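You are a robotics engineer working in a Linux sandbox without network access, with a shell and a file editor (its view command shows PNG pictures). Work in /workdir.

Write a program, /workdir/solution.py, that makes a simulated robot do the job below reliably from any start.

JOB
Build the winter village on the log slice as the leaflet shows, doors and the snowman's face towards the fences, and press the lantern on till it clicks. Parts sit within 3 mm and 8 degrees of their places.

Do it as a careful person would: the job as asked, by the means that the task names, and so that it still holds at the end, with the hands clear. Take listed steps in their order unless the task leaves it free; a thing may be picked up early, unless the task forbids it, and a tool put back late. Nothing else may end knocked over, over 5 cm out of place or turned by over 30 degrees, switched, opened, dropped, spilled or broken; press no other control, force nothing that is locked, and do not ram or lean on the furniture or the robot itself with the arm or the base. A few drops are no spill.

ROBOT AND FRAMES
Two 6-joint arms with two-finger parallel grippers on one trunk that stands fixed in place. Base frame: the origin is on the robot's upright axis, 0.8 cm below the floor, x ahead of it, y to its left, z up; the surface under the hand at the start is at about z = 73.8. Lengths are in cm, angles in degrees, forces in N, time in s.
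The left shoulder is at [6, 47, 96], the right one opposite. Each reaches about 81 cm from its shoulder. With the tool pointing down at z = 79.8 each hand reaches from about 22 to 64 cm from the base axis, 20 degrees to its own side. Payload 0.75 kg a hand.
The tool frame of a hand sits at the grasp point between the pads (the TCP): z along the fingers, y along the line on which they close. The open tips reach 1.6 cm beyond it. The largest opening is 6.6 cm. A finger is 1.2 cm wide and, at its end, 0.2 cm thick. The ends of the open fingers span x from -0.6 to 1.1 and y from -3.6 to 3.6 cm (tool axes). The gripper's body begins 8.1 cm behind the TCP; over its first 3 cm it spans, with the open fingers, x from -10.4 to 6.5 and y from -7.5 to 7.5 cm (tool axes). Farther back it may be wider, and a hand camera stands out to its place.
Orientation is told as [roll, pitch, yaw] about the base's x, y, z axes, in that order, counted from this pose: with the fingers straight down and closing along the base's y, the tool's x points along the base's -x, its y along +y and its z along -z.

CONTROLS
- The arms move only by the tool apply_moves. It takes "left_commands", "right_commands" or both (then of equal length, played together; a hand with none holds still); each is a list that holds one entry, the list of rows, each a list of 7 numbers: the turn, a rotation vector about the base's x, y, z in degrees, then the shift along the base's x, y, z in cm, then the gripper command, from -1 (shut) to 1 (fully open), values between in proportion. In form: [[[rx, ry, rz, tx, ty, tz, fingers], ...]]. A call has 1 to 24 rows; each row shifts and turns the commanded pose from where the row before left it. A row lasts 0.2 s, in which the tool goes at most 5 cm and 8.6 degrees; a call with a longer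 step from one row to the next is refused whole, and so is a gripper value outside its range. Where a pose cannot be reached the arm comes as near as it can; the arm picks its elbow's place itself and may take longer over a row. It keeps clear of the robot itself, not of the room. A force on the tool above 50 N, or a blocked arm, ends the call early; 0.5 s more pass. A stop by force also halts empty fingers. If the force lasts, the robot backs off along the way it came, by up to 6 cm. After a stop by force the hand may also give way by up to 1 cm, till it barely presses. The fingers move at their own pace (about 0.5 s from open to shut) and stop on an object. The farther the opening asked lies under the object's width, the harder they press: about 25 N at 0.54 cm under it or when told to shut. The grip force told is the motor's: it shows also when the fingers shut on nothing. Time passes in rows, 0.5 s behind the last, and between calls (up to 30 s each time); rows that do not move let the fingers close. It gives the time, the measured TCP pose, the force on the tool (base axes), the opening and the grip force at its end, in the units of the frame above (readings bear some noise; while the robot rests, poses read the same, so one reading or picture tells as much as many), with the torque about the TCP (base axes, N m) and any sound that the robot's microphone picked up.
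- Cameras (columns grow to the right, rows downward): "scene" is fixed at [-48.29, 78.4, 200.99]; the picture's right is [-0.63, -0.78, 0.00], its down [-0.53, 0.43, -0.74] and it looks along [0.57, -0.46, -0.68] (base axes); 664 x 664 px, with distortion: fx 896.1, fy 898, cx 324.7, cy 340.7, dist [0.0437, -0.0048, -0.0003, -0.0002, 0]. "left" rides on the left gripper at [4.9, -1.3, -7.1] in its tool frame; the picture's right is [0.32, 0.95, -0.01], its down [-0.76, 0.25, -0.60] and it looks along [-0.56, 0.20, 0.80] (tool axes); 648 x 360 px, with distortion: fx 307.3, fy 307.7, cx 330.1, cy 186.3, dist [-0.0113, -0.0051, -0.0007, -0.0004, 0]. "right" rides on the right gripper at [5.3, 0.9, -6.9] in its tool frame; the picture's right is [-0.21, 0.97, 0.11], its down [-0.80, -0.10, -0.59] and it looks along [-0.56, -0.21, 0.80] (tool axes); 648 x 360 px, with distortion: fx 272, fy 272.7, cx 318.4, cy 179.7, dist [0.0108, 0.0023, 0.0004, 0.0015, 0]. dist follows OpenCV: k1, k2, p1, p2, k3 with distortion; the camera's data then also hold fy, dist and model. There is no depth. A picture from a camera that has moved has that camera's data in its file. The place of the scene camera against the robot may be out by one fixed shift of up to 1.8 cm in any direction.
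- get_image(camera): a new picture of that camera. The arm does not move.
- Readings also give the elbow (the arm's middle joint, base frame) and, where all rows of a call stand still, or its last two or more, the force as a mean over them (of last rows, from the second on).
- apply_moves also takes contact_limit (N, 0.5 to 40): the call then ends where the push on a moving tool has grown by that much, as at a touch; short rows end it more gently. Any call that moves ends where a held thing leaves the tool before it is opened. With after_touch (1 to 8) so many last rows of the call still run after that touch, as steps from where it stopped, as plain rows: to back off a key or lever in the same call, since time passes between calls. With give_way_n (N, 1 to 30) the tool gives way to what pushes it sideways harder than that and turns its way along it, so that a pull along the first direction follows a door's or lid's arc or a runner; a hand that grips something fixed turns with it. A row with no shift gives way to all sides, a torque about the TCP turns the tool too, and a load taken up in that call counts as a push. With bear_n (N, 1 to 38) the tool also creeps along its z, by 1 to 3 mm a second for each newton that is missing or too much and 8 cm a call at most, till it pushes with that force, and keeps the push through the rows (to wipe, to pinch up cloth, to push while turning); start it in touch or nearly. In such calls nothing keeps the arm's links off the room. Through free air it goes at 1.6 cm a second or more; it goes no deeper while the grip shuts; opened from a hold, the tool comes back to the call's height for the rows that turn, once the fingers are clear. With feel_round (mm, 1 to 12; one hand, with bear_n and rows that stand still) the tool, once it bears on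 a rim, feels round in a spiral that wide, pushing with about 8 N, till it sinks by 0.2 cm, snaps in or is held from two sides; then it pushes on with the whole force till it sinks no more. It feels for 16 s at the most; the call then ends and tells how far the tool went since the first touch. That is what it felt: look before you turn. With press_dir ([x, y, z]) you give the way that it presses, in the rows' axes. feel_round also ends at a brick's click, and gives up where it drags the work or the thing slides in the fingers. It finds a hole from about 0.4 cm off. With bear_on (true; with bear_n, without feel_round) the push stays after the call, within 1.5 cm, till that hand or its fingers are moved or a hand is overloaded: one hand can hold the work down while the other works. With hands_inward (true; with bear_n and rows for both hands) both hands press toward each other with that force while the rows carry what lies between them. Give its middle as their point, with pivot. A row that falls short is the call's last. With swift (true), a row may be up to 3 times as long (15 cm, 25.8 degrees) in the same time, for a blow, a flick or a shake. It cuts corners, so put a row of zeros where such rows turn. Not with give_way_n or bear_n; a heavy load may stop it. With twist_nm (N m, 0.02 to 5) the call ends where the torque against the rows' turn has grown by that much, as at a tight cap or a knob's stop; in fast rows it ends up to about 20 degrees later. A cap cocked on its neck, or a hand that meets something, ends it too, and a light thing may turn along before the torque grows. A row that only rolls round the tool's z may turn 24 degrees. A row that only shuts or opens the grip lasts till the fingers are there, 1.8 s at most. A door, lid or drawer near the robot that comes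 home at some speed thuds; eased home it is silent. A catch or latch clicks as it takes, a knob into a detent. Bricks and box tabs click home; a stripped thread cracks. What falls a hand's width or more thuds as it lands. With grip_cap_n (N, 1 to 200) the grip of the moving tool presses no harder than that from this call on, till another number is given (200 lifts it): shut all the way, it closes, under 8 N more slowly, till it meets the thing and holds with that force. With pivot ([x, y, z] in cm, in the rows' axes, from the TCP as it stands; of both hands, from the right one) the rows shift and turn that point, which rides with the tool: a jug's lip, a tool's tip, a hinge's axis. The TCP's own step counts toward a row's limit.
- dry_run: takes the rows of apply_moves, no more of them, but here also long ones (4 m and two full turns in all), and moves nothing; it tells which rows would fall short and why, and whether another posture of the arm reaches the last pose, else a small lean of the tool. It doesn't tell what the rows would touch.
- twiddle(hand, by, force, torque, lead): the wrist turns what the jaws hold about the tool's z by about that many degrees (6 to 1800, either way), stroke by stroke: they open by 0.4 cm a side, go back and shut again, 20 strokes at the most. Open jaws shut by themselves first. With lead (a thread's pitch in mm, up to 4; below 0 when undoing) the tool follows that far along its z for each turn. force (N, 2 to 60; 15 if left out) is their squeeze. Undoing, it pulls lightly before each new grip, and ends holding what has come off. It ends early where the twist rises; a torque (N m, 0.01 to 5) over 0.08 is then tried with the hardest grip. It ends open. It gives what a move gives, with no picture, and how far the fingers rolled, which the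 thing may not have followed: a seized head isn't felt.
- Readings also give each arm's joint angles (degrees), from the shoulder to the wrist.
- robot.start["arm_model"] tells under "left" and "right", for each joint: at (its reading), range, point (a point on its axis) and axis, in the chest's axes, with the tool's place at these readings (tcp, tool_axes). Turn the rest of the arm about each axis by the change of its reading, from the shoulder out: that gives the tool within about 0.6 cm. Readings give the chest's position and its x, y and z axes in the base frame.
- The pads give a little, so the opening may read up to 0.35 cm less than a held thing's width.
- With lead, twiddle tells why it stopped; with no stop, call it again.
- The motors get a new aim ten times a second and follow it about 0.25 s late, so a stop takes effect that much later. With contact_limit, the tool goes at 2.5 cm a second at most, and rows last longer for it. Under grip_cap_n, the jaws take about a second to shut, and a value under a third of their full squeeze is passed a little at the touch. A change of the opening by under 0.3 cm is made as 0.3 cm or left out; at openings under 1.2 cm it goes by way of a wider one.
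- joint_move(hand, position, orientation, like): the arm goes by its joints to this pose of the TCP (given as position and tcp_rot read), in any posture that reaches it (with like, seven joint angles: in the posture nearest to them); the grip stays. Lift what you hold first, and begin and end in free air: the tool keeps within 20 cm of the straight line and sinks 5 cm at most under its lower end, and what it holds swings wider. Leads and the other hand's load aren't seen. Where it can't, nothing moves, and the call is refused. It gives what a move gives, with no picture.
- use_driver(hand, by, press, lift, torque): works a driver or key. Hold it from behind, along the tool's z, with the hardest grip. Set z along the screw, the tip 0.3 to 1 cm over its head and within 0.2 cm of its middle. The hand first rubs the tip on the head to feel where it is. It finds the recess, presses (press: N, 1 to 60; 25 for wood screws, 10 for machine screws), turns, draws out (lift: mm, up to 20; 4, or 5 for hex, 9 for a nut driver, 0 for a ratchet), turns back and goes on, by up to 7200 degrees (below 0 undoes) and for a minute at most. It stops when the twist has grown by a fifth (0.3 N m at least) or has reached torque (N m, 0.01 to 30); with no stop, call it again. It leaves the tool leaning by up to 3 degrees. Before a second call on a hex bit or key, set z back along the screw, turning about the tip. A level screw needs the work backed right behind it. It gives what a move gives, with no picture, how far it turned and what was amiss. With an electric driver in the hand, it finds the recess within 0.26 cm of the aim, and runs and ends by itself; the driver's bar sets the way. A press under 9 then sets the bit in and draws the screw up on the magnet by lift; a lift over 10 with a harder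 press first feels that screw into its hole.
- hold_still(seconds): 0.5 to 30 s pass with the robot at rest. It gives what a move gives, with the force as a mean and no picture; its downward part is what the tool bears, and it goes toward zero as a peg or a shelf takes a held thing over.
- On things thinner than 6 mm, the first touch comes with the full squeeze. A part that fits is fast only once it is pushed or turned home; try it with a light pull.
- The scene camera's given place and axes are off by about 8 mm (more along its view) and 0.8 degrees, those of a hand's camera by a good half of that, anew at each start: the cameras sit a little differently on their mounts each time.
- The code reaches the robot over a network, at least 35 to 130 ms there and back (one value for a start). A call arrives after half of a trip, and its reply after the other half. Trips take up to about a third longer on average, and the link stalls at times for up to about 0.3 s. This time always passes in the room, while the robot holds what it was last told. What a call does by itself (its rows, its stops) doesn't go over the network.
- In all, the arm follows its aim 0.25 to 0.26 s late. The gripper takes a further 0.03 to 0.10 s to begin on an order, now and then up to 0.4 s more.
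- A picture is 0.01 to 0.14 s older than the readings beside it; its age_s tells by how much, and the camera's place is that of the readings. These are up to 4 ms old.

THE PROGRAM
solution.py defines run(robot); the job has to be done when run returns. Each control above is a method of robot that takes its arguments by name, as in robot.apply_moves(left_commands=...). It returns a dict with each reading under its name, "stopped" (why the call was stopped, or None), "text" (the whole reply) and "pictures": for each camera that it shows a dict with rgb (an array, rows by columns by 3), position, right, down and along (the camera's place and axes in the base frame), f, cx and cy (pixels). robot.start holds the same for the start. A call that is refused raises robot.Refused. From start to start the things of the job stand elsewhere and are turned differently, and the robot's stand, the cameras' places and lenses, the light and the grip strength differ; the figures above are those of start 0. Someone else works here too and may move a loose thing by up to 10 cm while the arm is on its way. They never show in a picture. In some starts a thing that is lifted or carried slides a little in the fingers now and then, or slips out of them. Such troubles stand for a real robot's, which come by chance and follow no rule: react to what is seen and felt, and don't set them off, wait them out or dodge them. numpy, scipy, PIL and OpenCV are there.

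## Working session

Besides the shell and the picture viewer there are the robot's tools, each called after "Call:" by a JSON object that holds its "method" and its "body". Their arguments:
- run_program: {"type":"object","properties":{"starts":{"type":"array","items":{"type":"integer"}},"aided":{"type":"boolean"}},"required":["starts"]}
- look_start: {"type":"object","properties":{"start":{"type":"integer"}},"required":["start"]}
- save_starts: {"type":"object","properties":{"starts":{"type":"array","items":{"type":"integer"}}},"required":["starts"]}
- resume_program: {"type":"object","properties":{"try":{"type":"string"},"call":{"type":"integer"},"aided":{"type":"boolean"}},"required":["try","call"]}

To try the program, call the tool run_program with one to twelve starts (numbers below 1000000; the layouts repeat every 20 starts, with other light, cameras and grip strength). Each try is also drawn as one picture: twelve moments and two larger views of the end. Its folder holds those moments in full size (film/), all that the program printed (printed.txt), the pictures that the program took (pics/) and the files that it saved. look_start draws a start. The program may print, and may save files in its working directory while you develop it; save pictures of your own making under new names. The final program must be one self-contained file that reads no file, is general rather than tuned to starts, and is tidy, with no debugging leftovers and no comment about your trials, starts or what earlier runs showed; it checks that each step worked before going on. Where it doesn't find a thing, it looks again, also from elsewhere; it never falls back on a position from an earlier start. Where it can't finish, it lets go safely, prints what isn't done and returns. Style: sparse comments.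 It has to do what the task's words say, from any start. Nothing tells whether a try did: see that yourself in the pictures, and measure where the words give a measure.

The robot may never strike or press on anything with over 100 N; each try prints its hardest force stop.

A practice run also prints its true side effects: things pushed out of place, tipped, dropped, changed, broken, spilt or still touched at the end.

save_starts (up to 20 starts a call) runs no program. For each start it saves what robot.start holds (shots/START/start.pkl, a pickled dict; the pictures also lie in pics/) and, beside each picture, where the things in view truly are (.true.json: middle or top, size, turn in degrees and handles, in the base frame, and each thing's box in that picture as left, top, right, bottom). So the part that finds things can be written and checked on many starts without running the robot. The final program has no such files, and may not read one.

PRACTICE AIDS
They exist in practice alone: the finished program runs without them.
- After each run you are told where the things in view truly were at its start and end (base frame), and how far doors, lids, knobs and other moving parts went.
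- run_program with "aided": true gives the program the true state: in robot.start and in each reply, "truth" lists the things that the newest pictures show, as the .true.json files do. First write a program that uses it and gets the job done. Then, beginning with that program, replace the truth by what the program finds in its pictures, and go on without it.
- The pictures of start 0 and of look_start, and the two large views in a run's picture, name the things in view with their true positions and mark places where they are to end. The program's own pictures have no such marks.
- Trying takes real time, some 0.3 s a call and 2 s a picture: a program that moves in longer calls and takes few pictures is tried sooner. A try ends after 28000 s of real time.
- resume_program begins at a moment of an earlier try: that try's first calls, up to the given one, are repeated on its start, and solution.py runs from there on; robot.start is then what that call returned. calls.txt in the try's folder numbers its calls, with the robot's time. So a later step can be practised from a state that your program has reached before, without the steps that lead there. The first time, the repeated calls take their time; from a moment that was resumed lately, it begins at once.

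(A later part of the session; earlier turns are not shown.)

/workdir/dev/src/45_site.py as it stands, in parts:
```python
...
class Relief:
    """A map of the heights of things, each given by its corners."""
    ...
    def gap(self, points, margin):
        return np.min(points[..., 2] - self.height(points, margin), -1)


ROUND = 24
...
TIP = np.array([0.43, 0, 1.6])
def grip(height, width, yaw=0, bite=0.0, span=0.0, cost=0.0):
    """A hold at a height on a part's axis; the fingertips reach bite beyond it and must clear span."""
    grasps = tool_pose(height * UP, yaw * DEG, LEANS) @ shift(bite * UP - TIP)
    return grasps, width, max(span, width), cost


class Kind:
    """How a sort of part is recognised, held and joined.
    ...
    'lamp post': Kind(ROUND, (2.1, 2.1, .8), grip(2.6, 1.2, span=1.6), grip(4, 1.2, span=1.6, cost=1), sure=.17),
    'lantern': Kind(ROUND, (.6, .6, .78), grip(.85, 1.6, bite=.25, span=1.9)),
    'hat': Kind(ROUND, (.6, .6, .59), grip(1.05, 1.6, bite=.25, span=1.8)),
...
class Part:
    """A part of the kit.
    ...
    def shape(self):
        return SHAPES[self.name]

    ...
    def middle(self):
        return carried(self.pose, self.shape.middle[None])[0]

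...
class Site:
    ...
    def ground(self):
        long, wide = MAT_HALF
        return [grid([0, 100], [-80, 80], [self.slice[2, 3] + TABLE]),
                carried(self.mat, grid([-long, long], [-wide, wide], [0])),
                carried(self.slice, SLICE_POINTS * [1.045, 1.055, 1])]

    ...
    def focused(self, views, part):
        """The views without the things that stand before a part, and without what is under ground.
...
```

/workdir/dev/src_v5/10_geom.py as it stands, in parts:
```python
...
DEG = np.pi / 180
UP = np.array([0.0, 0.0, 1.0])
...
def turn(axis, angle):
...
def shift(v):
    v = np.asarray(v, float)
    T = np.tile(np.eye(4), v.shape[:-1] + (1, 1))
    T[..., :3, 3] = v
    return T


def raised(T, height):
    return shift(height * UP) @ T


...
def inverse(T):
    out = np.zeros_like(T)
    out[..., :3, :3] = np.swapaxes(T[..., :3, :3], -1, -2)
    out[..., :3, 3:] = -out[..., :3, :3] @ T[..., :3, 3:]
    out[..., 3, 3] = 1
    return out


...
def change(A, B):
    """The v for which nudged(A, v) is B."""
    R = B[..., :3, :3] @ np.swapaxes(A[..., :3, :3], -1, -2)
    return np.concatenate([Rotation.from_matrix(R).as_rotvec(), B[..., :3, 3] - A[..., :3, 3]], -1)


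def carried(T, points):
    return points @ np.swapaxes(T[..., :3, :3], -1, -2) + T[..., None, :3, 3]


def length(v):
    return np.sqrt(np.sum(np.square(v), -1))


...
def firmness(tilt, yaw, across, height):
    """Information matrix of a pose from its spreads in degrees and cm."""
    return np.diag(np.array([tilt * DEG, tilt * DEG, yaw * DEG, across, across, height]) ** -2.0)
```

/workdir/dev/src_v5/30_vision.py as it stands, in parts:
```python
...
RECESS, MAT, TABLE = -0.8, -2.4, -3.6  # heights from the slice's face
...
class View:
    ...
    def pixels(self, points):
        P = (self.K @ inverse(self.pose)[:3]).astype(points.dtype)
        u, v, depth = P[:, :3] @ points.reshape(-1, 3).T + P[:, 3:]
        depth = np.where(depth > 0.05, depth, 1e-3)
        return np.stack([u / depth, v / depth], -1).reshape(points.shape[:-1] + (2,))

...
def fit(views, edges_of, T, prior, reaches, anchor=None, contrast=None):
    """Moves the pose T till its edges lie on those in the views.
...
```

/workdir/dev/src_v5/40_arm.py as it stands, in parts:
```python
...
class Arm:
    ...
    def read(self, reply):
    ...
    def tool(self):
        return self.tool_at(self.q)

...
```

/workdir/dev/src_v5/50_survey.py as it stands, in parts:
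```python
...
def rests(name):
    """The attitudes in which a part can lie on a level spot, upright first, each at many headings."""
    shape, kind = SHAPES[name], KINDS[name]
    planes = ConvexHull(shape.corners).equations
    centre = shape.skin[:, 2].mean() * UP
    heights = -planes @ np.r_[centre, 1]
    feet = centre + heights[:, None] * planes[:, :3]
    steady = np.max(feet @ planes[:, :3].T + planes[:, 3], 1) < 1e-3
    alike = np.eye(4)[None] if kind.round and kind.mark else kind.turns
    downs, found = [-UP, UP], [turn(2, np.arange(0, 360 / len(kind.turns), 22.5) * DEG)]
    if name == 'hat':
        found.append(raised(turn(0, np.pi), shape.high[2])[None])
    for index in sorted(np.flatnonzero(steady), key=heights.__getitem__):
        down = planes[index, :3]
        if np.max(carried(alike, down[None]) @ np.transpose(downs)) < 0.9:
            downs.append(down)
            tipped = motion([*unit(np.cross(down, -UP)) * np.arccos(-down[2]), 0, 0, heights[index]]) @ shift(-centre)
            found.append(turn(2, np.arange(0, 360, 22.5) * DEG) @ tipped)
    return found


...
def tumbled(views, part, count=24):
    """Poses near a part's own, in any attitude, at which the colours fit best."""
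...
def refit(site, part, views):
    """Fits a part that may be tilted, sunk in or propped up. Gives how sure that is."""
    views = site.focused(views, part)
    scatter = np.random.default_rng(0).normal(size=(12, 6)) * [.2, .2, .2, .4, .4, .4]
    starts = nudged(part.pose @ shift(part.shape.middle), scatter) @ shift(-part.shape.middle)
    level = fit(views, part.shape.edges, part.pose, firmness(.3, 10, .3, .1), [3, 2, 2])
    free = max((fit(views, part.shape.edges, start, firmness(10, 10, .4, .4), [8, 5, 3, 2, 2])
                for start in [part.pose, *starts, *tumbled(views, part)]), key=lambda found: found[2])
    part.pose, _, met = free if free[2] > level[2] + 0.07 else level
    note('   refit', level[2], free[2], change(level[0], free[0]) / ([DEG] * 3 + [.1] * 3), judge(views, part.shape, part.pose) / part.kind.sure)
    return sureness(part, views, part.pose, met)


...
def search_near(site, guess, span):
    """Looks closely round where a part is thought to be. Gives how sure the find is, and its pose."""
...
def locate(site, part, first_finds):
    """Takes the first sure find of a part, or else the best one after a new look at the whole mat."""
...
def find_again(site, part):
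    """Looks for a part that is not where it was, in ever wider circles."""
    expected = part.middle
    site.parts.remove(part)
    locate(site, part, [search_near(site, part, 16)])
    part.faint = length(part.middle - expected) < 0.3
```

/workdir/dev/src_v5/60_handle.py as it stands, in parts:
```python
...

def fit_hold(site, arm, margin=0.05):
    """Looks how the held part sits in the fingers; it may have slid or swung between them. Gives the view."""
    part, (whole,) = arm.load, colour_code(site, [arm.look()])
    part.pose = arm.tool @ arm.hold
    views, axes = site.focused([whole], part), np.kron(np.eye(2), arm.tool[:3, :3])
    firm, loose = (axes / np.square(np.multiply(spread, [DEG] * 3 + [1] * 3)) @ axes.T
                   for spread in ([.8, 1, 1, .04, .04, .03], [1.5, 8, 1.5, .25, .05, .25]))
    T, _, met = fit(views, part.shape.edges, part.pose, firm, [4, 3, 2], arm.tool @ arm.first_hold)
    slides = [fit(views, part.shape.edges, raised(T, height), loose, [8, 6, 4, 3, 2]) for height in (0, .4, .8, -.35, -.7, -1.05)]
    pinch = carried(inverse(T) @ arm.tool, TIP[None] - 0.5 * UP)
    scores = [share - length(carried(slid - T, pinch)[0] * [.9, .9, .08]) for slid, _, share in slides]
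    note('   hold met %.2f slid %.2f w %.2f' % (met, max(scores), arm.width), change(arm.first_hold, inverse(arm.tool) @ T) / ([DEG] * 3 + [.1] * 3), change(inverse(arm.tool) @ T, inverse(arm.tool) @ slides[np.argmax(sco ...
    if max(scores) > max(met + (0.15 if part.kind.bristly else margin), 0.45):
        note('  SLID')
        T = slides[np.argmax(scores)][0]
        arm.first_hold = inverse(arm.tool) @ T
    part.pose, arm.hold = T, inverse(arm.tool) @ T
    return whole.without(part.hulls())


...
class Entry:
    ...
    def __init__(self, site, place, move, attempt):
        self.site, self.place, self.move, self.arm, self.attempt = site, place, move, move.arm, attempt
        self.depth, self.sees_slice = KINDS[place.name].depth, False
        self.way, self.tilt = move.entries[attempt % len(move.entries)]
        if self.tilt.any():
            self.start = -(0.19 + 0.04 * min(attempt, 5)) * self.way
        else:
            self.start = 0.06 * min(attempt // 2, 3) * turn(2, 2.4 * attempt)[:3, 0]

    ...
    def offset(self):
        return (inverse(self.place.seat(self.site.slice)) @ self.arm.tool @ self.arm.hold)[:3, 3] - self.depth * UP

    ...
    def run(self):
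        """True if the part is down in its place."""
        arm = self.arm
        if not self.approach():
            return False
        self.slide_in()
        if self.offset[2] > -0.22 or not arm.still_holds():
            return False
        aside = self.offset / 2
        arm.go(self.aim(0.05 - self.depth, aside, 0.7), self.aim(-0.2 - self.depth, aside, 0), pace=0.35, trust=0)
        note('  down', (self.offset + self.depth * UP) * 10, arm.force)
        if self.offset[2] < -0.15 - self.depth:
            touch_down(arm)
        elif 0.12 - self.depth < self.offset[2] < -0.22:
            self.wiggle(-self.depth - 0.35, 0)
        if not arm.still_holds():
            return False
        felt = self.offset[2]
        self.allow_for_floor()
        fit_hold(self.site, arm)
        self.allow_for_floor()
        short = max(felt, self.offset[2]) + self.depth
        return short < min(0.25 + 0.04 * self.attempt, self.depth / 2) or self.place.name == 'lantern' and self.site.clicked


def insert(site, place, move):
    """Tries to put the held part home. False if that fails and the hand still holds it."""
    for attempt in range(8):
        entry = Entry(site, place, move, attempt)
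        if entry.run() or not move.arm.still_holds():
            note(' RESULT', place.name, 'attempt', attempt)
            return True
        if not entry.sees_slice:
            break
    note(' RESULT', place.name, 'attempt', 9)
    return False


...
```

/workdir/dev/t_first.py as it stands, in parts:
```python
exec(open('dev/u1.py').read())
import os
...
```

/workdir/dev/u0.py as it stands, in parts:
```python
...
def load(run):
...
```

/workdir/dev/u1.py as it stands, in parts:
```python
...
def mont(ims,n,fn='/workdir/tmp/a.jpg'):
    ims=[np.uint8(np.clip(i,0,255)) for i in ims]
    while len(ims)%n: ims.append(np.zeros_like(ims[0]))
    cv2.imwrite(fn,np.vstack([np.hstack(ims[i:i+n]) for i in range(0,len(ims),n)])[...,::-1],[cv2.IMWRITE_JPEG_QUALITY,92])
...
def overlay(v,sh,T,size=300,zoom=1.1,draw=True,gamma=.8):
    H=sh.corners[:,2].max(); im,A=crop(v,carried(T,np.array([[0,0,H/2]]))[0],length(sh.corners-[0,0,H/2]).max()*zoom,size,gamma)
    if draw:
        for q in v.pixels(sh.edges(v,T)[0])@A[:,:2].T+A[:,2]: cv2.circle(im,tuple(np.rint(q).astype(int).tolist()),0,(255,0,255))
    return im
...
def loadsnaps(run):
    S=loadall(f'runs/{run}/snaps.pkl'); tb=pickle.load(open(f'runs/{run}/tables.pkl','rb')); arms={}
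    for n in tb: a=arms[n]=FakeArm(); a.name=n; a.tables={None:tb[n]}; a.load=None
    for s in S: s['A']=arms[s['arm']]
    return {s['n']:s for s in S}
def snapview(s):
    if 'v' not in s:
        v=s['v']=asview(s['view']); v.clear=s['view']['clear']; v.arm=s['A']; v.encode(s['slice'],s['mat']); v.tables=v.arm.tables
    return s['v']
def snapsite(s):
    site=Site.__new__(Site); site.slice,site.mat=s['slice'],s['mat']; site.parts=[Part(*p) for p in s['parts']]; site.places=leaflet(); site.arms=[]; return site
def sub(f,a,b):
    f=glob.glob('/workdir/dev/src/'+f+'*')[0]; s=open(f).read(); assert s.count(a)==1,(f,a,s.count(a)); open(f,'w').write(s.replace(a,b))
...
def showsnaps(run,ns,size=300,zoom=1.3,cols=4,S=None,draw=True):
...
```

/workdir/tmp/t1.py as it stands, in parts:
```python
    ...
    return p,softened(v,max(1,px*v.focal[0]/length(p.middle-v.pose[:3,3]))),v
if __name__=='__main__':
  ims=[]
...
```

```bash
cd /workdir && python3 - <<'E'
exec(open('dev/u1.py').read())
sub('45',"""Kind(ROUND, (.6, .6, .78), grip(.85, 1.6, bite=.25, span=1.9)),""","""Kind(ROUND, (.6, .6, .59), grip(.85, 1.6, bite=.25, span=1.9), grip(.85, 1.6, bite=-.1, span=1.9, cost=8)),""")
sub('60','''    scores = [share - length(carried(slid - T, pinch)[0] * [.9, .9, .08]) for slid, _, share in slides]
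''','''    outlines = whole.pixels(carried(np.array([T] + [slide[0] for slide in slides]), part.shape.skin[:60]))
    # a mere change of size in the picture is no sign of a slip
    plain = length(outlines[1:] - outlines[0]).mean(1) > 1.2
    scores = plain * [share - length(carried(slid - T, pinch)[0] * [.9, .9, .08]) for slid, _, share in slides]
''')
sub('60','''        short = max(felt, self.offset[2]) + self.depth
''','''        astray = max(length(self.offset[:2]) - 0.3, 0) if self.place.base else 0
        short = max(felt, self.offset[2]) + self.depth + astray
''')
sub('50','''    free = max((fit(views, part.shape.edges, start, firmness(10, 10, .4, .4), [8, 5, 3, 2, 2])
                for start in [part.pose, *starts, *tumbled(views, part)]), key=lambda found: found[2])
''','''    ground = Relief(site.ground())
    fits = [fit(views, part.shape.edges, start, firmness(10, 10, .4, .4), [8, 5, 3, 2, 2])
            for start in [part.pose, *starts, *tumbled(views, part)]]
    free = max([level] + [found for found in fits if ground.gap(carried(found[0], part.shape.skin), 0) > 2 * RECESS],
               key=lambda found: found[2])
''')
sub('50','''    """Looks for a part that is not where it was, in ever wider circles."""
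    expected = part.middle
    site.parts.remove(part)
    locate(site, part, [search_near(site, part, 16)])
    part.faint = length(part.middle - expected) < 0.3
''','''    """Looks for a part that was missed, in ever wider circles. A weak find counts for more right where it should be."""
    def unmoved(pose):
        return pose is not None and length(Part(part.name, pose).middle - expected) < 0.3

    expected = part.middle
    site.parts.remove(part)
    sure, pose = search_near(site, part, 16)
    locate(site, part, [(sure * (1 + unmoved(pose)), pose)])
    part.faint = unmoved(part.pose)
''')
E
cat dev/src/20_shapes.py | sed -n 30,87p; for r in 018_start109 018_start104 018_start106 018_start108 018_start100; do echo $r; grep -E 'sure|search|PLAN|DROP' runs/$r/notes.txt | sed 's/  */ /g' | grep -B1 -E 'sure|search|DROP' | grep -v '^--' | cut -c1-90; done
```

```text
def globe(paint, across, middle, low, high, sides=28):
    """A ball, cut off at two heights."""
    angles = np.linspace(*np.arcsin(np.clip(np.subtract([low, high], middle) * 2 / across, -.99, .99)), sides // 3 + 2)
    return lathe(paint, *zip(1.003 * across * np.cos(angles), middle + across / 2 * np.sin(angles)), sides=sides)


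class Shape:
    """A union of solids."""

    def __init__(self, *solids):
        self.solids = solids
        self.corners, self.planes, self.sides, self.ends = (
            np.concatenate([getattr(solid, name) for solid in solids]) for name in ('corners', 'planes', 'sides', 'ends'))
        self.firsts = np.cumsum([0] + [len(solid.planes) for solid in solids[:-1]])
        self.sharp = np.sum(self.sides[:, 0, :3] * self.sides[:, 1, :3], 1) < 0.6
        self.low, self.high = self.corners.min(0), self.corners.max(0)
        self.middle = self.high[2] / 2 * UP
        self.skin, self.normals, self.paints = self.surface(1500)

    def surface(self, count):
        """Points scattered over the surface, with their normals and paints."""
        triangles = np.concatenate([solid.triangles for solid in self.solids])
        normals = np.concatenate([solid.normals for solid in self.solids])
        paints = np.concatenate([[solid.paint] * len(solid.normals) for solid in self.solids])
        areas = length(np.cross(triangles[:, 1] - triangles[:, 0], triangles[:, 2] - triangles[:, 0]))
        random = np.random.default_rng(0)
        index = random.choice(len(areas), count, p=areas / areas.sum())
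        points = np.einsum('nk,nkj->nj', random.dirichlet(np.ones(3), count), triangles[index])
        outer = self.distance(points) > -0.002
        return points[outer], normals[index][outer], paints[index][outer]

    def distance(self, points):
        """Roughly how far points lie outside."""
        return np.maximum.reduceat(points @ self.planes[:, :3].T + self.planes[:, 3], self.firsts, -1).min(-1)

    def hides(self, eye, points, skin=0.015):
        start = self.planes @ np.r_[eye, 1] + skin
        slope = (points - eye) @ self.planes[:, :3].T + 1e-12
        share = -start / slope
        enter = np.maximum.reduceat(np.where(slope < 0, share, 0), self.firsts, 1)
        leave = np.minimum.reduceat(np.where(slope > 0, share, 1), self.firsts, 1)
        return np.any(enter < np.minimum(leave, 1), 1)

    def edges(self, view, T, creases=True):
        """Points spread over the edges in view, with their directions and the outward sides."""
        eye = carried(inverse(T), view.pose[None, :3, 3])[0]
        front = self.sides @ np.r_[eye, 1] > 0
        chosen = (front[:, 0] != front[:, 1]) | (self.sharp & front[:, 0] & creases)
        ends, outward = self.ends[chosen], self.sides[chosen, :, :3].sum(1)
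        pixels = np.clip(view.pixels(carried(T, ends)), -200, 900)
        run = np.r_[0, np.cumsum(length(pixels[:, 1] - pixels[:, 0]) + 1e-6)]
        at = np.interp(np.arange(1, run[-1], max(2, run[-1] / 300)), run, np.arange(len(run)))
        index = at.astype(int)
        along = ends[index, 1] - ends[index, 0]
        points = ends[index, 0] + (at - index)[:, None] * along
        seen = ~self.hides(eye, points) & (carried(T, points)[:, 2] > view.floor)
        return carried(T, points[seen]), unit(along[seen]) @ T[:3, :3].T, outward[index][seen] @ T[:3, :3].T
018_start109
 106 191 15 search spruce 4 1.22 (array([ 59.59, -11.42, 73.85]), np.float64(0.99998845163
 106 191 18 sure 1.87
 117 216 20 search fir 4 1.77 (array([ 64.21, -13.38, 73.89]), np.float64(0.99999813952271
 117 216 23 sure 2.30
 348 622 87 PLAN brown roof left cost 1.91 grip 1 lean 15.00 
 363 650 88 search brown roof 16 1.79 (array([40.3 , -8.89, 73.8 ]), np.float64(0.99998028
 363 650 90 sure 2.65
 690 1146 105 PLAN fir left cost 11.13 grip 0 lean -25.00 
 730 1223 108 search fir 16 0.16 (array([46.38, 11.95, 79.22]), np.float64(-0.315381953209
 741 1249 112 search fir 4 0.17 (array([49.2 , 7.41, 77.78]), np.float64(0.136726041869419
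 741 1249 115 sure 1.35
 797 1350 118 search fir 4 0.15 (array([ 75.85, -19.15, 74.17]), np.float64(0.134549163949
 797 1350 121 sure 0.41
 809 1378 122 search fir 4 0.17 (array([50.77, 10.56, 76.36]), np.float64(0.99999037363806
 809 1378 125 sure 1.63
018_start104
 105 186 15 search lantern 4 0.96 (array([38.98, -8.76, 74.96]), np.float64(0.999995916006
 105 186 17 sure 1.90
 360 586 37 PLAN snowman body right cost 7.82 grip 0 lean -25.00 
 376 618 38 search snowman body 16 1.75 (array([ 42.73, -22.49, 74.99]), np.float64(0.9999
 387 642 41 search snowman body 4 1.94 (array([ 42.73, -22.52, 74.98]), np.float64(0.99999
 387 642 43 sure 2.48
018_start106
 104 188 17 search church 4 2.04 (array([59.77, 21.88, 74.94]), np.float64(0.9999935104626
 104 188 19 sure 2.37
 159 294 25 PLAN cottage right cost 0.15 grip 0 lean 0.00 
 169 308 25 SAYS stopped in row 4 (right hand): the held thing left the tool; the commande
 170 309 25 DROPPED
 182 329 27 search cottage 16 2.15 (array([ 56.17, -21.86, 74.95]), np.float64(0.999983616
 182 329 29 sure 2.70
 606 995 47 PLAN spruce left cost 7.72 grip 0 lean 35.00 
 711 1196 52 search spruce 16 1.52 (array([ 40.85, -12.58, 78.59]), np.float64(0.080530240
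 722 1220 56 search spruce 4 1.14 (array([ 40.87, -12.59, 78.54]), np.float64(0.0821663615
 722 1220 59 sure 1.96
018_start108
 502 795 38 PLAN hat right cost 4.83 grip 0 lean 25.00 
 517 820 39 search hat 16 1.55 (array([ 29.38, -45.55, 73.55]), np.float64(0.9999994682408
 528 843 42 search hat 4 1.36 (array([ 29.36, -45.53, 73.54]), np.float64(0.99999835933134
 528 843 43 sure 2.13
018_start100
 305 526 28 PLAN blue roof left cost 3.64 grip 0 lean -15.00 
 320 554 29 search blue roof 16 2.13 (array([50.56, 26.32, 74.92]), np.float64(0.999987576
 320 554 31 sure 2.80
```

```bash
cd /workdir && dev/nt 018_start109 697 815 'hold met|refit' | cut -c1-140; echo; dev/nt 018_start106 612 790 'hold met|refit|track' | cut -c1-120; (OMP_NUM_THREADS=1 python3 dev/replay.py 018_start109 & OMP_NUM_THREADS=1 python3 dev/replay.py 018_start106; wait)
```

```text
 698 track fir met 0.54 judge 0.73 [ 0.03 -0.03 0.24 -0.69 -0.71 -0.15]
 699 gripped 3.52 miss [-0.83 -0.63 0.11]
 704 slice 0.76 [-0.01 -0.02 -0.31 1.3 -0.14 -0.09]
 706 slice 0.81 [ 0. 0. -0.11 0.18 -0.03 -0.03]
 708 slice 0.79 [ 0.01 0.01 0.12 -0.1 -0.03 -0.01]
 709 at mouth [2.9 1.83 6.85] [3. 0.75 5.71] way [-0.42 -0.91] [-0.38 -0.29 -0.1 ]
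 710 slid in [-2.43 -0.55 -5.73] [ 0.7 -1.1 7.9]
 711 down [-0.16 -0.02 3.16] [-12.8 12.5 8.3]
 712 wiggled [ 1.83 0.62 -5.58] [-17.5 19.5 8.3]
 713 RESULT fir attempt 0
 719 slice 0.81 [-0.02 -0.02 0.07 2.03 -2.17 0.13]
 719 track fir met 0.49 judge 0.48 [-1.78 -2.9 -0.35 -5.02 3.56 0.45]
 730 search fir 16 0.16 (array([46.38, 11.95, 79.22]), np.float64(-0.3153819532091051))
 741 search fir 4 0.17 (array([49.2 , 7.41, 77.78]), np.float64(0.13672604186941933))
 741 sure 1.35
 788 found fir 0.55 [ 75.02 -24.51 75.69]
 797 search fir 4 0.15 (array([ 75.85, -19.15, 74.17]), np.float64(0.13454916394930197))
 797 sure 0.41
 797 found fir 0.53 [45.19 18.21 77.77]
 809 search fir 4 0.17 (array([50.77, 10.56, 76.36]), np.float64(0.9999903736380606))
 809 sure 1.63
 809 sits fir [-6.49 -9.31 2.24] tilt 16.02 turned 1.51
 815 slice 0.94 [ 0.02 -0.05 -0.17 0.09 0.47 -0.02]
 815 PLAN fir left cost 6.66 grip 0 lean 10.00 

 613 gripped 2.47 miss [-0.48 -0.36 0.17]
 619 slice 0.52 [ 0.01 -0.01 0.4 0.75 -0.23 -0.06]
 621 slice 0.59 [ 0. -0.01 -0.1 -0.45 0.23 0.15]
 623 slice 0.51 [ 0.02 -0.01 0.29 -0.03 -0.29 -0.23]
 624 at mouth [-3.88 0.11 0. ] [-1.83 -0.44 0.38] way [-0.76 0.65] [0.32 0.43 0.13]
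 625 slid in [-0.44 0.77 -5.72] [ 6.5 -13.4 0.7]
 626 down [0.31 1. 3.66] [-6.6 17.3 3.2]
 627 wiggled [ 1.59 0.69 -1.89] [-1.1 0.6 4.3]
 630 slice 0.66 [-0.02 0.02 -0.06 0.33 0.07 0.08]
 632 slice 0.67 [ 0.01 -0.03 -0.13 -0.41 0.24 0.13]
 634 slice 0.67 [-0.02 0.03 0.2 -0.57 0.24 0.13]
 635 at mouth [3.38 1.24 8.12] [ 0.62 0.78 10.03] way [-0.65 -0.76] [-0.37 -0.29 0.12]
 637 slid in [ 0.44 -1.19 -3.04] [-5. 10.1 2.7]
 638 down [-2.33 -1.37 8.1 ] [-15.4 30.2 3.3]
 641 slice 0.61 [ 0.01 -0.03 -0.62 0.98 -0.3 0.06]
 643 slice 0.71 [ 0.02 0.01 -0.21 1.39 -0.64 -0.52]
 645 slice 0.57 [-0.01 0.01 0.11 -0.31 0.19 0.29]
 645 at mouth [ 1.09 -0.26 3.5 ] [ 1.09 -0.26 3.5 ] way [-0.76 0.65] [-0.15 -0.17 -0.3 ]
 647 slid in [-1. -0.37 -3.59] [ 8.4 -17.9 4.3]
 648 down [-0.09 -2.91 10.26] [-15.1 32. 5. ]
 651 slice 0.64 [-0.01 0.02 0.12 0.07 -0.06 -0.2 ]
 653 slice 0.74 [-0. 0.01 0.12 0.16 -0.1 -0.13]
 655 slice 0.69 [-0. -0.02 -0.09 -0.87 0.61 0.33]
 655 at mouth [0.45 0.89 1.19] [0.45 0.89 1.19] way [-0.65 -0.76] [-0. 0.37 0.07]
 657 slid in [-1.69 -2.04 -3.08] [-11.2 24.6 5.5]
 658 down [ 0.94 -1.02 9.28] [-13.4 28.5 3.8]
 661 slice 0.56 [ 0. -0.01 -0.29 0.37 0.11 0.04]
 663 slice 0.67 [ 0.01 0.01 0.05 0.28 -0.37 -0.2 ]
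 665 slice 0.65 [ 0.01 -0.01 0.19 -0.67 0.25 0.01]
 665 at mouth [-0.83 -0.14 3.71] [-0.83 -0.14 3.71] way [-0.76 0.65] [ 0.63 -0.1 -0.14]
 667 slid in [-0.33 3.36 -3.11] [ 12.3 -25. 6.7]
 668 down [-0.74 1.74 4.37] [ 0.4 -1.6 4.5]
 669 wiggled [ 3.08 3.18 10.56] [-18.2 36.7 7.9]
 672 slice 0.64 [-0.02 0.01 0.06 0.24 -0.03 0.05]
 674 slice 0.76 [-0.03 0.03 0.01 0.55 -0.06 0.01]
 676 slice 0.69 [ 0.02 -0.03 -0.21 -0.25 0.28 0.14]
 676 at mouth [0.97 0.46 4.62] [0.97 0.46 4.62] way [-0.65 -0.76] [-0.25 0.01 0.32]
 678 slid in [-0.69 -1.38 -3.93] [ 6.6 -11.9 4.7]
 680 down [ 1.32 -0.03 2.9 ] [-12.6 27.6 2.2]
 681 wiggled [ 3.08 0.86 -1.88] [-7.3 17.1 4.6]
 684 slice 0.60 [ 0. 0. -0.29 0.11 0.34 -0.1 ]
 686 slice 0.75 [ 0.01 0. 0.09 0.11 -0.32 -0.23]
 688 slice 0.67 [-0.01 0.02 0.45 -0.9 -0.03 0.17]
 689 at mouth [ 1.4 -0.92 6.03] [ 0.11 -0.57 1.66] way [-0.76 0.65] [-0.06 0.17 -0.23]
 690 slid in [-0.36 3.35 -3.84] [ 11.3 -23. 6.3]
 691 down [1.25 3.25 2.76] [ 1.7 -2.4 4. ]
 692 wiggled [ 2.16 2.06 -6.49] [-11.9 23.5 4.6]
 693 RESULT spruce attempt 6
 700 slice 0.92 [-0.01 -0.03 0.07 0. -0.05 0.56]
 711 search spruce 16 1.52 (array([ 40.85, -12.58, 78.59]), np.float64(0.08053024042278192))
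 722 search spruce 4 1.14 (array([ 40.87, -12.59, 78.54]), np.float64(0.08216636155024377))
 722 sure 1.96
 722 sits spruce [ 14.24 24.19 -11.55] tilt 79.01 turned 0.70
 728 slice 0.94 [-0.01 -0.01 0.49 1.56 0.89 -0.38]
 728 PLAN spruce right cost 28.77 grip 1 lean 85.00 rest
 735 gripped 2.24 miss [-0.29 -0.49 0.14]
 744 touched 2.34 [0. 0.9 5.1]
 745 touched 0.30 [-0.2 0.6 8.7]
 751 sits spruce [ 73.09 -71.22 -35.6 ] tilt 84.64 turned 4.20
 751 PLAN spruce right cost 14.36 grip 0 lean -35.00 rest
 759 gripped 2.55 miss [-0.19 -0.57 -1.07]
 769 touched -0.30 [-7.8 -6.4 9.9]
 775 sits spruce [ 67.37 -70.71 -15.11] tilt 0.87 turned 3.88
 775 PLAN spruce right cost 0.02 grip 0 lean 0.00 
 782 gripped 2.51 miss [ 0.03 -0.13 -1.7 ]
 787 slice 0.67 [-0. 0. 0.1 0.49 -0.02 0.01]
 789 slice 0.82 [-0.01 -0. -0.12 0.09 0.01 0.1 ]
018_start106 848
018_start109 940
```

```bash
cd /workdir && python3 - <<'E'
exec(open('dev/u1.py').read())
ims=[]
for run,ns in (('018_start109',[704,708,713,717]),('018_start106',[619,623,628,634]),('018_start106',[639,688,693,698])):
    S=loadsnaps(run); ns=[min(S,key=lambda k:abs(k-n)) for n in ns]
    showsnaps(run,ns,300,1.25,4,S); ims.append(cv2.imread('tmp/a.jpg'))
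cv2.imwrite('tmp/a.jpg',np.vstack(ims))
E
dev/nt 018_start109 699 713 | grep -E 'hold met|SLID'|cut -c1-140; dev/nt 018_start106 613 693 | grep -E 'hold met|SLID'|cut -c1-140|sed -n '1,10p;26,40p'
```

```text
 702 hold met 0.43 slid 0.53 w 3.52 [0.34 0.22 0.26 0.03 0.2 0.04] [-0.18 -2.69 -0.14 -1.56 0.18 0.02]
 704 hold met 0.41 slid 0.53 w 3.50 [-0.03 -1. -0.01 -0.07 0.08 0.07] [ 0.32 0.19 0.17 -2.52 -0.29 3.28]
 706 hold met 0.66 slid 0.58 w 3.50 [-0.09 -0.71 -0.08 0. 0.14 0.05] [-0.06 0.55 0. -0.44 0.25 1.33]
 708 hold met 0.60 slid 0.63 w 3.50 [-0.09 -0.67 -0.08 -0. 0.12 0.05] [-0.04 0.08 -0.04 -0.5 0.18 0.78]
 713 hold met 0.45 slid 0.54 w 3.42 [-0.09 0.03 -0.07 -0.15 0.03 -0.01] [-0.09 0.96 -0.05 -2.47 0.06 6.11]
 616 hold met 0.83 slid 0.84 w 2.47 [-0.41 -1.66 0.47 -0.16 0.57 0.17] [-0.07 -0.25 0.28 -0.07 0.06 0.09]
 619 hold met 0.76 slid 0.73 w 2.47 [-0.29 -2.52 0.36 -0.36 0.53 -0.02] [-0.32 -0.82 0.06 -0.14 0. -0.28]
 621 hold met 0.73 slid 0.72 w 2.47 [-0.28 -2.33 0.44 -0.28 0.58 0.09] [-0.11 -0.68 0.39 -0.17 0.04 -0.1 ]
 623 hold met 0.73 slid 0.73 w 2.47 [-0.22 -2.23 0.31 -0.36 0.44 0.29] [ 0.16 -0.32 0.3 -0.16 0.07 0.31]
 628 hold met 0.45 slid 0.53 w 2.43 [-0.22 -2.41 0.16 0.63 -0.14 -0.03] [-0.27 -4.67 0.18 -1.08 -0.12 -0.25]
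 630 hold met 0.60 slid 0.50 w 2.43 [-0.36 -3.38 0.32 0.83 -0.08 -0.15] [-0.54 -3.46 0.15 -0.99 -0.17 -1.6 ]
 632 hold met 0.61 slid 0.54 w 2.43 [ 0.14 -3.47 -0.15 0.66 -0.48 0.13] [-0.19 -2.87 0.12 -0.82 -0.09 -1.09]
 634 hold met 0.64 slid 0.54 w 2.43 [ 0.17 -3.28 -0.18 0.92 -0.43 -0.12] [-0.38 -3.06 0.26 -0.86 -0.16 -1.4 ]
 639 hold met 0.61 slid 0.64 w 2.43 [-0.32 -4.27 0.35 0.23 -0.2 0.12] [ 0.31 -2. -0.22 -0.46 -0.35 -0.88]
 641 hold met 0.65 slid 0.50 w 2.43 [-0.18 -2.97 0.05 1.06 -0.23 -0.16] [-0.27 -2.82 0.13 -0.7 -0.28 -1.59]
 684 hold met 0.54 slid 0.31 w 2.39 [ 0.18 -0.54 -0.16 0.49 -0.23 -0.05] [ 0.33 4.46 -0.16 1.74 -0.41 -6.45]
 686 hold met 0.57 slid 0.47 w 2.39 [ 0.37 -0.52 -0.36 0.59 -0.2 -0.08] [ 0.4 5.43 -0.34 1.81 -0.41 -6.03]
 688 hold met 0.56 slid 0.34 w 2.39 [ 0.35 -0.63 -0.34 0.53 -0.19 -0.09] [ 0.56 4.79 -0.14 1.72 -0.44 -6.27]
 693 hold met 0.29 slid 0.21 w 2.39 [-0.18 -0.05 0.25 0. 0.4 -0.07] [-0.75 -1.26 0.69 -0.29 0.01 -3.38]
```

View /workdir/tmp/a.jpg

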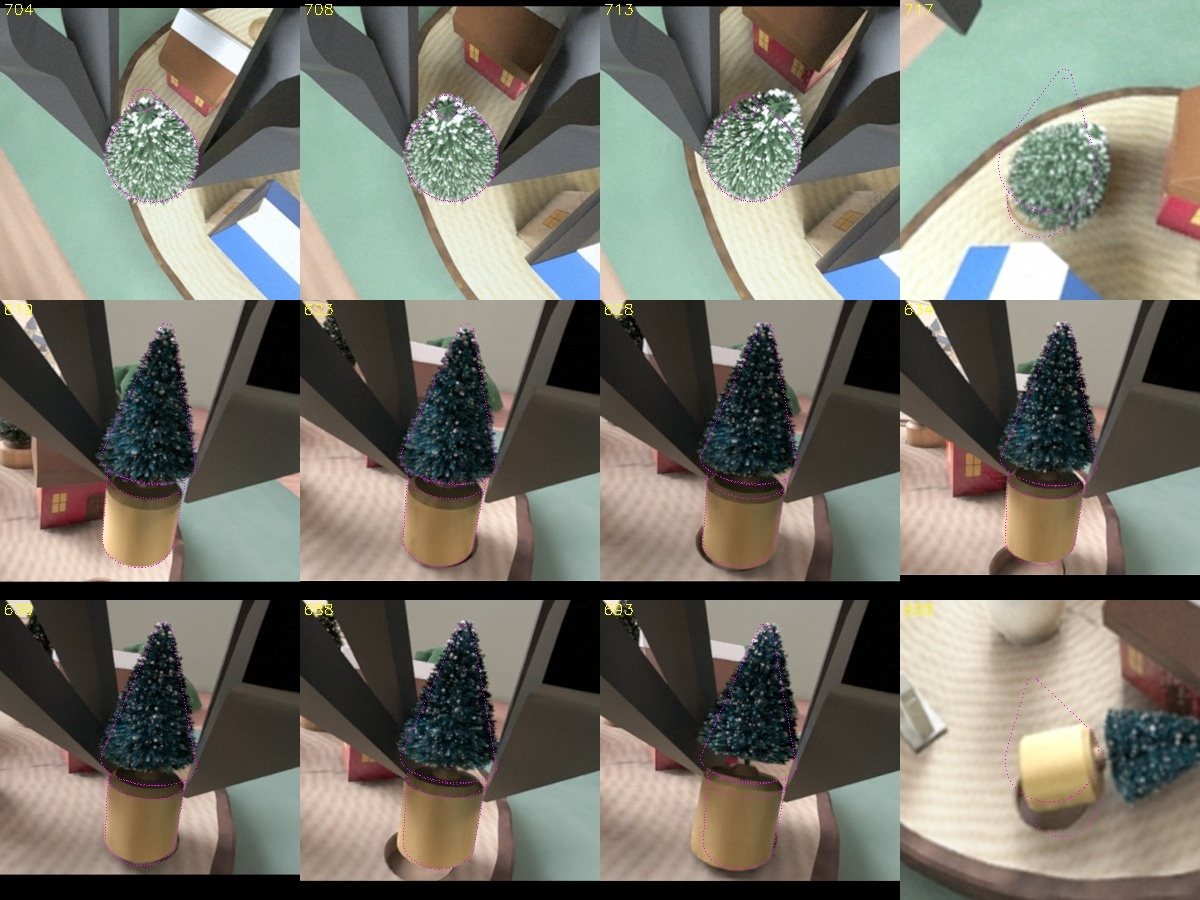

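```bash
cd /workdir && cat > dev/t_hold.py <<'E'
exec(open('dev/u1.py').read())
def note(*a): pass
def runhold(run,lo=0,hi=9999,show=False):
    S=loadsnaps(run); prev=None; ims=[]
    for n in sorted(S):
        s=S[n]
        if s['load'] is None or 'fit_hold' not in s['where']: prev=None; continue
        if not lo<=n<=hi: continue
        site=snapsite(s); v=snapview(s); a=s['A']; a.load=site.parts[s['load']]; a.tool=v.tool; a.width=v.width; a.look=lambda:v
        if prev is None: a.hold=a.first_hold=H0=s['hold']
        prev=a.first_hold; before=a.hold
        fit_hold(site,a,0.02 if 'pick' in s['where'] else 0.05)
        if prev is not a.first_hold or show:
            met=fit(site.focused([v],a.load),a.load.shape.edges,a.load.pose,firmness(.01,.01,.001,.001),[2])[2]
            print(run,n,a.load.name,'SLID'*(prev is not a.first_hold),'%.2f'%met,np.round(change(before,a.hold)/([DEG]*3+[.1]*3),1))
        if show: ims.append(overlay(v,a.load.shape,a.load.pose,220,1.25))
    return ims
if __name__=='__main__':
    if len(sys.argv)==4: ims=runhold(sys.argv[1],int(sys.argv[2]),int(sys.argv[3]),True); mont(ims[::2][:15],5)
    else: runhold(sys.argv[1])
E
python3 - <<'E'
exec(open('dev/u1.py').read())
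sub('60','''    slides = [fit(views, part.shape.edges, raised(T, height), loose, [8, 6, 4, 3, 2]) for height in (0, .4, .8, -.35, -.7, -1.05)]
    pinch = carried(inverse(T) @ arm.tool, TIP[None] - 0.5 * UP)
''','''    pads = arm.tool @ shift(TIP - 0.7 * UP)
    starts = [raised(T, height) for height in (0, .4, .8, -.35, -.7, -1.05)]
    starts += [pads @ turn(1, swing * DEG) @ inverse(pads) @ T for swing in (-20, -10, 10, 20)]
    slides = [fit(views, part.shape.edges, start, loose, [8, 6, 4, 3, 2]) for start in starts]
    pinch = (inverse(T) @ pads)[None, :3, 3]
''')
E
OMP_NUM_THREADS=1 python3 dev/t_hold.py 018_start106 613 695
```

```text
018_start106 616 spruce  0.84 [-0.4 -1.7  0.5 -0.2  0.6  0.2]
018_start106 619 spruce  0.79 [ 0.1 -0.9 -0.1 -0.2 -0.  -0.2]
018_start106 621 spruce  0.76 [0.  0.2 0.1 0.1 0.1 0.1]
018_start106 623 spruce  0.74 [ 0.1  0.1 -0.1 -0.1 -0.1  0.2]
018_start106 628 spruce  0.42 [-0.  -0.2 -0.1  1.  -0.6 -0.3]
018_start106 630 spruce  0.62 [-0.1 -1.   0.2  0.2  0.1 -0.1]
018_start106 632 spruce  0.65 [ 0.5 -0.1 -0.5 -0.2 -0.4  0.3]
018_start106 634 spruce  0.65 [ 0.   0.2 -0.   0.3  0.1 -0.3]
018_start106 639 spruce  0.61 [-0.5 -1.   0.5 -0.7  0.2  0.2]
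018_start106 641 spruce  0.65 [ 0.1  1.3 -0.3  0.8 -0.  -0.3]
018_start106 643 spruce  0.61 [ 0.  -0.2  0.1 -0.3 -0.1  0.3]
018_start106 645 spruce  0.62 [ 0.1 -0.1 -0.1  0.  -0.  -0.1]
018_start106 649 spruce  0.58 [ 0.   0.5 -0.  -0.   0.   0. ]
018_start106 651 spruce  0.57 [-0.3 -0.1  0.3 -0.1  0.6 -0.2]
018_start106 653 spruce  0.57 [ 0.2  0.1 -0.1  0.1 -0.2 -0.1]
018_start106 655 spruce  0.58 [ 0.3  0.1 -0.3 -0.1 -0.4  0.3]
018_start106 659 spruce  0.57 [-0.2 -0.1  0.1 -0.1  0.1 -0.1]
018_start106 661 spruce  0.51 [-0.   0.   0.   0.2  0.3 -0.1]
018_start106 663 spruce  0.58 [ 0.3 -0.  -0.3 -0.2 -0.5  0.2]
018_start106 665 spruce  0.57 [-0.3  0.   0.2  0.1  0.2 -0.1]
018_start106 670 spruce  0.54 [ 0.3  1.7 -0.2  0.  -0.  -0. ]
018_start106 672 spruce  0.59 [-0.1 -0.7  0.  -0.4  0.  -0. ]
018_start106 674 spruce  0.57 [ 0.2  0.5 -0.2  0.2 -0.   0. ]
018_start106 676 spruce  0.54 [-0.1 -0.4  0.1 -0.2 -0.   0. ]
018_start106 682 spruce  0.53 [-0.1  1.6  0.2  0.5  0.1 -0. ]
018_start106 684 spruce  0.52 [ 0.1 -0.4 -0.1 -0.2 -0.1  0. ]
018_start106 686 spruce  0.55 [ 0.2  0.  -0.2  0.1  0.  -0. ]
018_start106 688 spruce  0.57 [-0.  -0.1  0.  -0.1  0.  -0. ]
018_start106 693 spruce  0.30 [-0.5  0.6  0.6 -0.5  0.6  0. ]
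```

View /workdir/tmp/a.jpg

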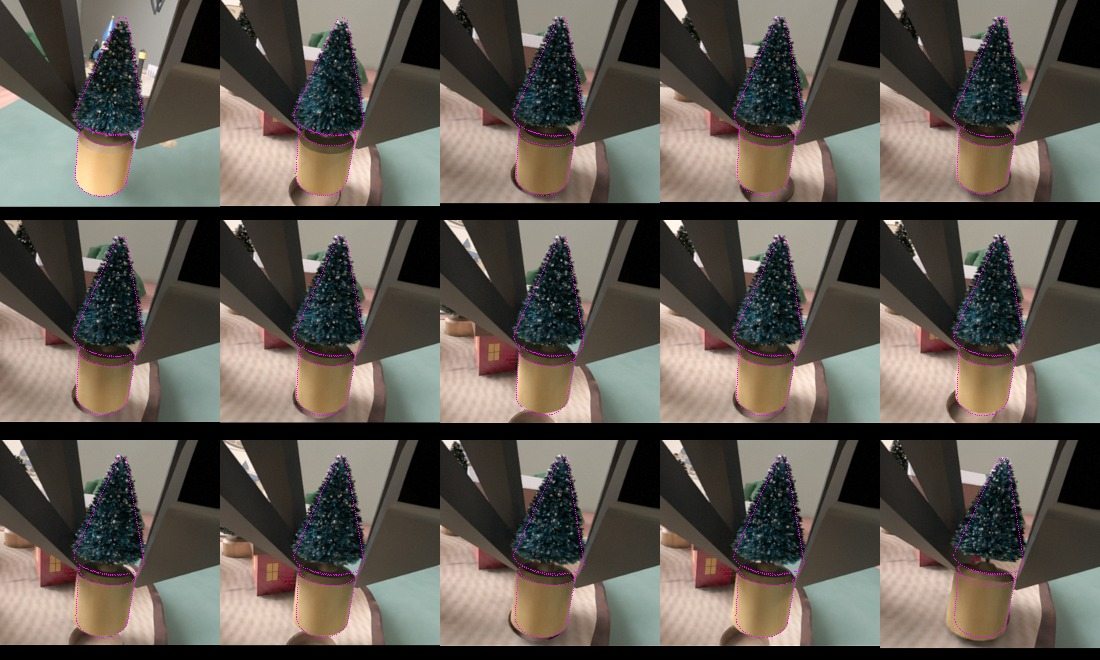

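```bash
cd /workdir && cat > tmp/x.py <<'E'
exec(open('dev/u1.py').read())
S=loadsnaps('018_start106'); ims=[]
for n in (634,665,688,693):
    s=S[n]; site=snapsite(s); v=snapview(s); part=site.parts[s['load']]; T=part.pose=v.tool@S[623]['hold']
    axes=np.kron(np.eye(2),v.tool[:3,:3]); loose=axes/np.square(np.multiply([1.5,8,1.5,.25,.05,.25],[DEG]*3+[1]*3))@axes.T
    pads=v.tool@shift(TIP-.7*UP); pinch=(inverse(T)@pads)[None,:3,3]; out=[]
    for sw in (-30,-20,-10,0,10,20,30):
      for h in (-.3,0,.3):
        st=raised(pads@turn(1,sw*DEG)@inverse(pads)@T,h)
        F,_,met=fit(site.focused([v],part),part.shape.edges,st,loose,[8,6,4,3,2])
        out.append((met,sw,h,change(inverse(v.tool)@T,inverse(v.tool)@F)[:3]/DEG,carried(F-T,pinch)[0]*10,F))
    out.sort(key=lambda o:-o[0])
    for o in out[:3]: print(n,'%.2f'%o[0],*o[1:5])
    ims.append(overlay(v,part.shape,out[0][5],300,1.1))
mont(ims,4)
E
python3 tmp/x.py
```

```text
634 0.76 20 0.3 [ 1.43  3.12 -0.83] [-1.62  0.34  1.71]
634 0.74 10 0.3 [ 1.39  3.08 -0.87] [-1.56  0.33  1.67]
634 0.73 10 0 [ 1.38  3.16 -0.92] [-1.51  0.31  1.62]
665 0.73 10 0 [ 1.15  3.8  -1.  ] [-0.79  0.09  1.74]
665 0.69 0 0 [-0.09 -3.67  0.08] [-2.07  0.48  1.24]
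665 0.68 10 0.3 [ 1.09  3.5  -0.8 ] [-1.09  0.17  2.03]
688 0.67 20 0 [ 1.23  9.91 -1.09] [-1.4   0.69  2.66]
688 0.64 20 0.3 [ 1.1   9.68 -0.81] [-1.61  0.68  2.86]
688 0.58 10 0 [-0.4   0.32  0.2 ] [-3.02  1.26  2.08]
693 0.71 30 0.3 [ 1.13 18.67 -1.15] [-1.63  0.78  3.12]
693 0.70 20 0.3 [ 0.92 16.95 -0.97] [-1.91  0.92  3.34]
693 0.70 20 0 [ 0.93 16.84 -0.94] [-1.89  0.91  3.33]
```

View /workdir/tmp/a.jpg

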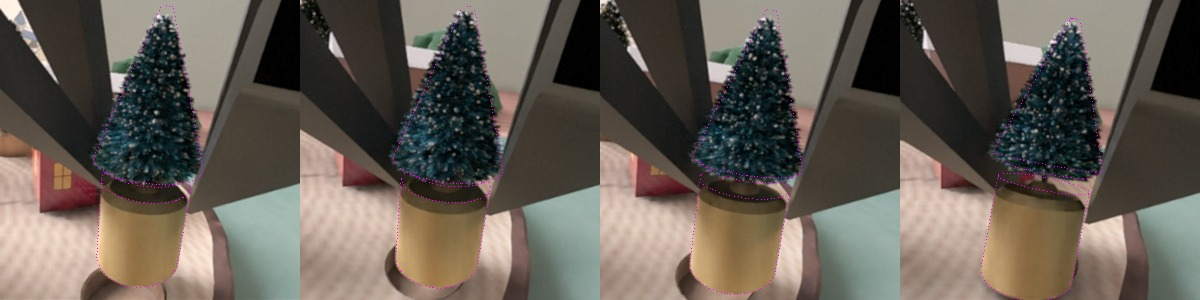

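```bash
cd /workdir && python3 - <<'E'
exec(open('dev/u1.py').read())
sub('60','''    pads = arm.tool @ shift(TIP - 0.7 * UP)
    starts = [raised(T, height) for height in (0, .4, .8, -.35, -.7, -1.05)]
    starts += [pads @ turn(1, swing * DEG) @ inverse(pads) @ T for swing in (-20, -10, 10, 20)]
    slides = [fit(views, part.shape.edges, start, loose, [8, 6, 4, 3, 2]) for start in starts]
    pinch = (inverse(T) @ pads)[None, :3, 3]
''','''    slides = [fit(views, part.shape.edges, raised(T, height), loose, [8, 6, 4, 3, 2]) for height in (0, .4, .8, -.35, -.7, -1.05)]
    pinch = carried(inverse(T) @ arm.tool, TIP[None] - 0.5 * UP)
''')
sub('60','for attempt in range(8):','for attempt in range(5):')
sub('60','''-(0.19 + 0.04 * min(attempt, 5)) * self.way''','''-(0.19 + 0.04 * attempt) * self.way''')
sub('60','''0.06 * min(attempt // 2, 3) * turn(2, 2.4 * attempt)[:3, 0]''','''0.06 * (attempt // 2) * turn(2, 2.4 * attempt)[:3, 0]''')
sub('20','''        self.low, self.high = self.corners.min(0), self.corners.max(0)
        self.middle = self.high[2] / 2 * UP
''','''        self.middle = self.corners.max(0) * UP / 2
''')
sub('50','shape.high[2]','2 * shape.middle[2]')
E
grep -n -E '\.high|\.low' dev/src/*.py
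cat > dev/q18.py <<'E'
import re,glob,collections
T=collections.defaultdict(list)
for f in sorted(glob.glob('runs/01[4-9]*/notes.txt')+glob.glob('runs/02*/notes.txt')):
    cur=None
    for l in open(f):
        m=re.search(r'PLAN (.*) (left|right) cost (\S+) grip (\d) lean (\S+)',l)
        if m: key=(m[1],float(m[5]),m[4]); cur=None
        if 'RESULT' in l:
            g='tree' if key[0] in('fir','spruce') else 'peg' if key[0] in('lantern','hat','spire','snowman head') else 'other'
            b='<-10' if key[1]<-10 else '>=30' if key[1]>=30 else '20-25' if key[1]>=20 else 'mid'
            cur=[int(l.split()[-1]),0]; T[key[0] if g=='tree' else g,b].append(cur)
        if ' sits ' in l and cur:
            o=list(map(float,re.search(r'\[(.*?)\]',l)[1].split()))
            cur[1]=max(map(abs,o))>3 or float(l.split('tilt')[1].split()[0])>6; cur=None
for k in sorted(T): print(k,len(T[k]),dict(sorted(collections.Counter(a for a,_ in T[k]).items())),'bad',[a for a,b in T[k] if b])
E
python3 dev/q18.py
```

```text
('fir', '20-25') 14 {0: 10, 1: 3, 9: 1} bad [9]
('fir', '<-10') 24 {0: 21, 1: 1, 2: 1, 4: 1} bad [4, 0, 0]
('fir', '>=30') 5 {0: 4, 5: 1} bad [0]
('fir', 'mid') 73 {0: 55, 1: 14, 2: 4} bad []
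('other', '20-25') 84 {0: 65, 1: 12, 2: 6, 4: 1} bad [0, 0]
('other', '<-10') 29 {0: 24, 1: 4, 2: 1} bad []
('other', '>=30') 40 {0: 27, 1: 7, 2: 3, 3: 2, 6: 1} bad []
('other', 'mid') 383 {0: 299, 1: 68, 2: 14, 5: 1, 9: 1} bad [9]
('peg', '20-25') 62 {0: 47, 1: 9, 2: 5, 3: 1} bad [2]
('peg', '<-10') 4 {0: 4} bad []
('peg', '>=30') 42 {0: 33, 1: 8, 2: 1} bad []
('peg', 'mid') 134 {0: 111, 1: 14, 2: 4, 3: 1, 4: 1, 5: 1, 9: 2} bad [0, 9, 9, 4]
('spruce', '20-25') 14 {0: 11, 2: 3} bad []
('spruce', '>=30') 11 {0: 7, 2: 1, 3: 2, 6: 1} bad [3, 6]
('spruce', 'mid') 85 {0: 67, 1: 15, 2: 2, 5: 1} bad [0]
```

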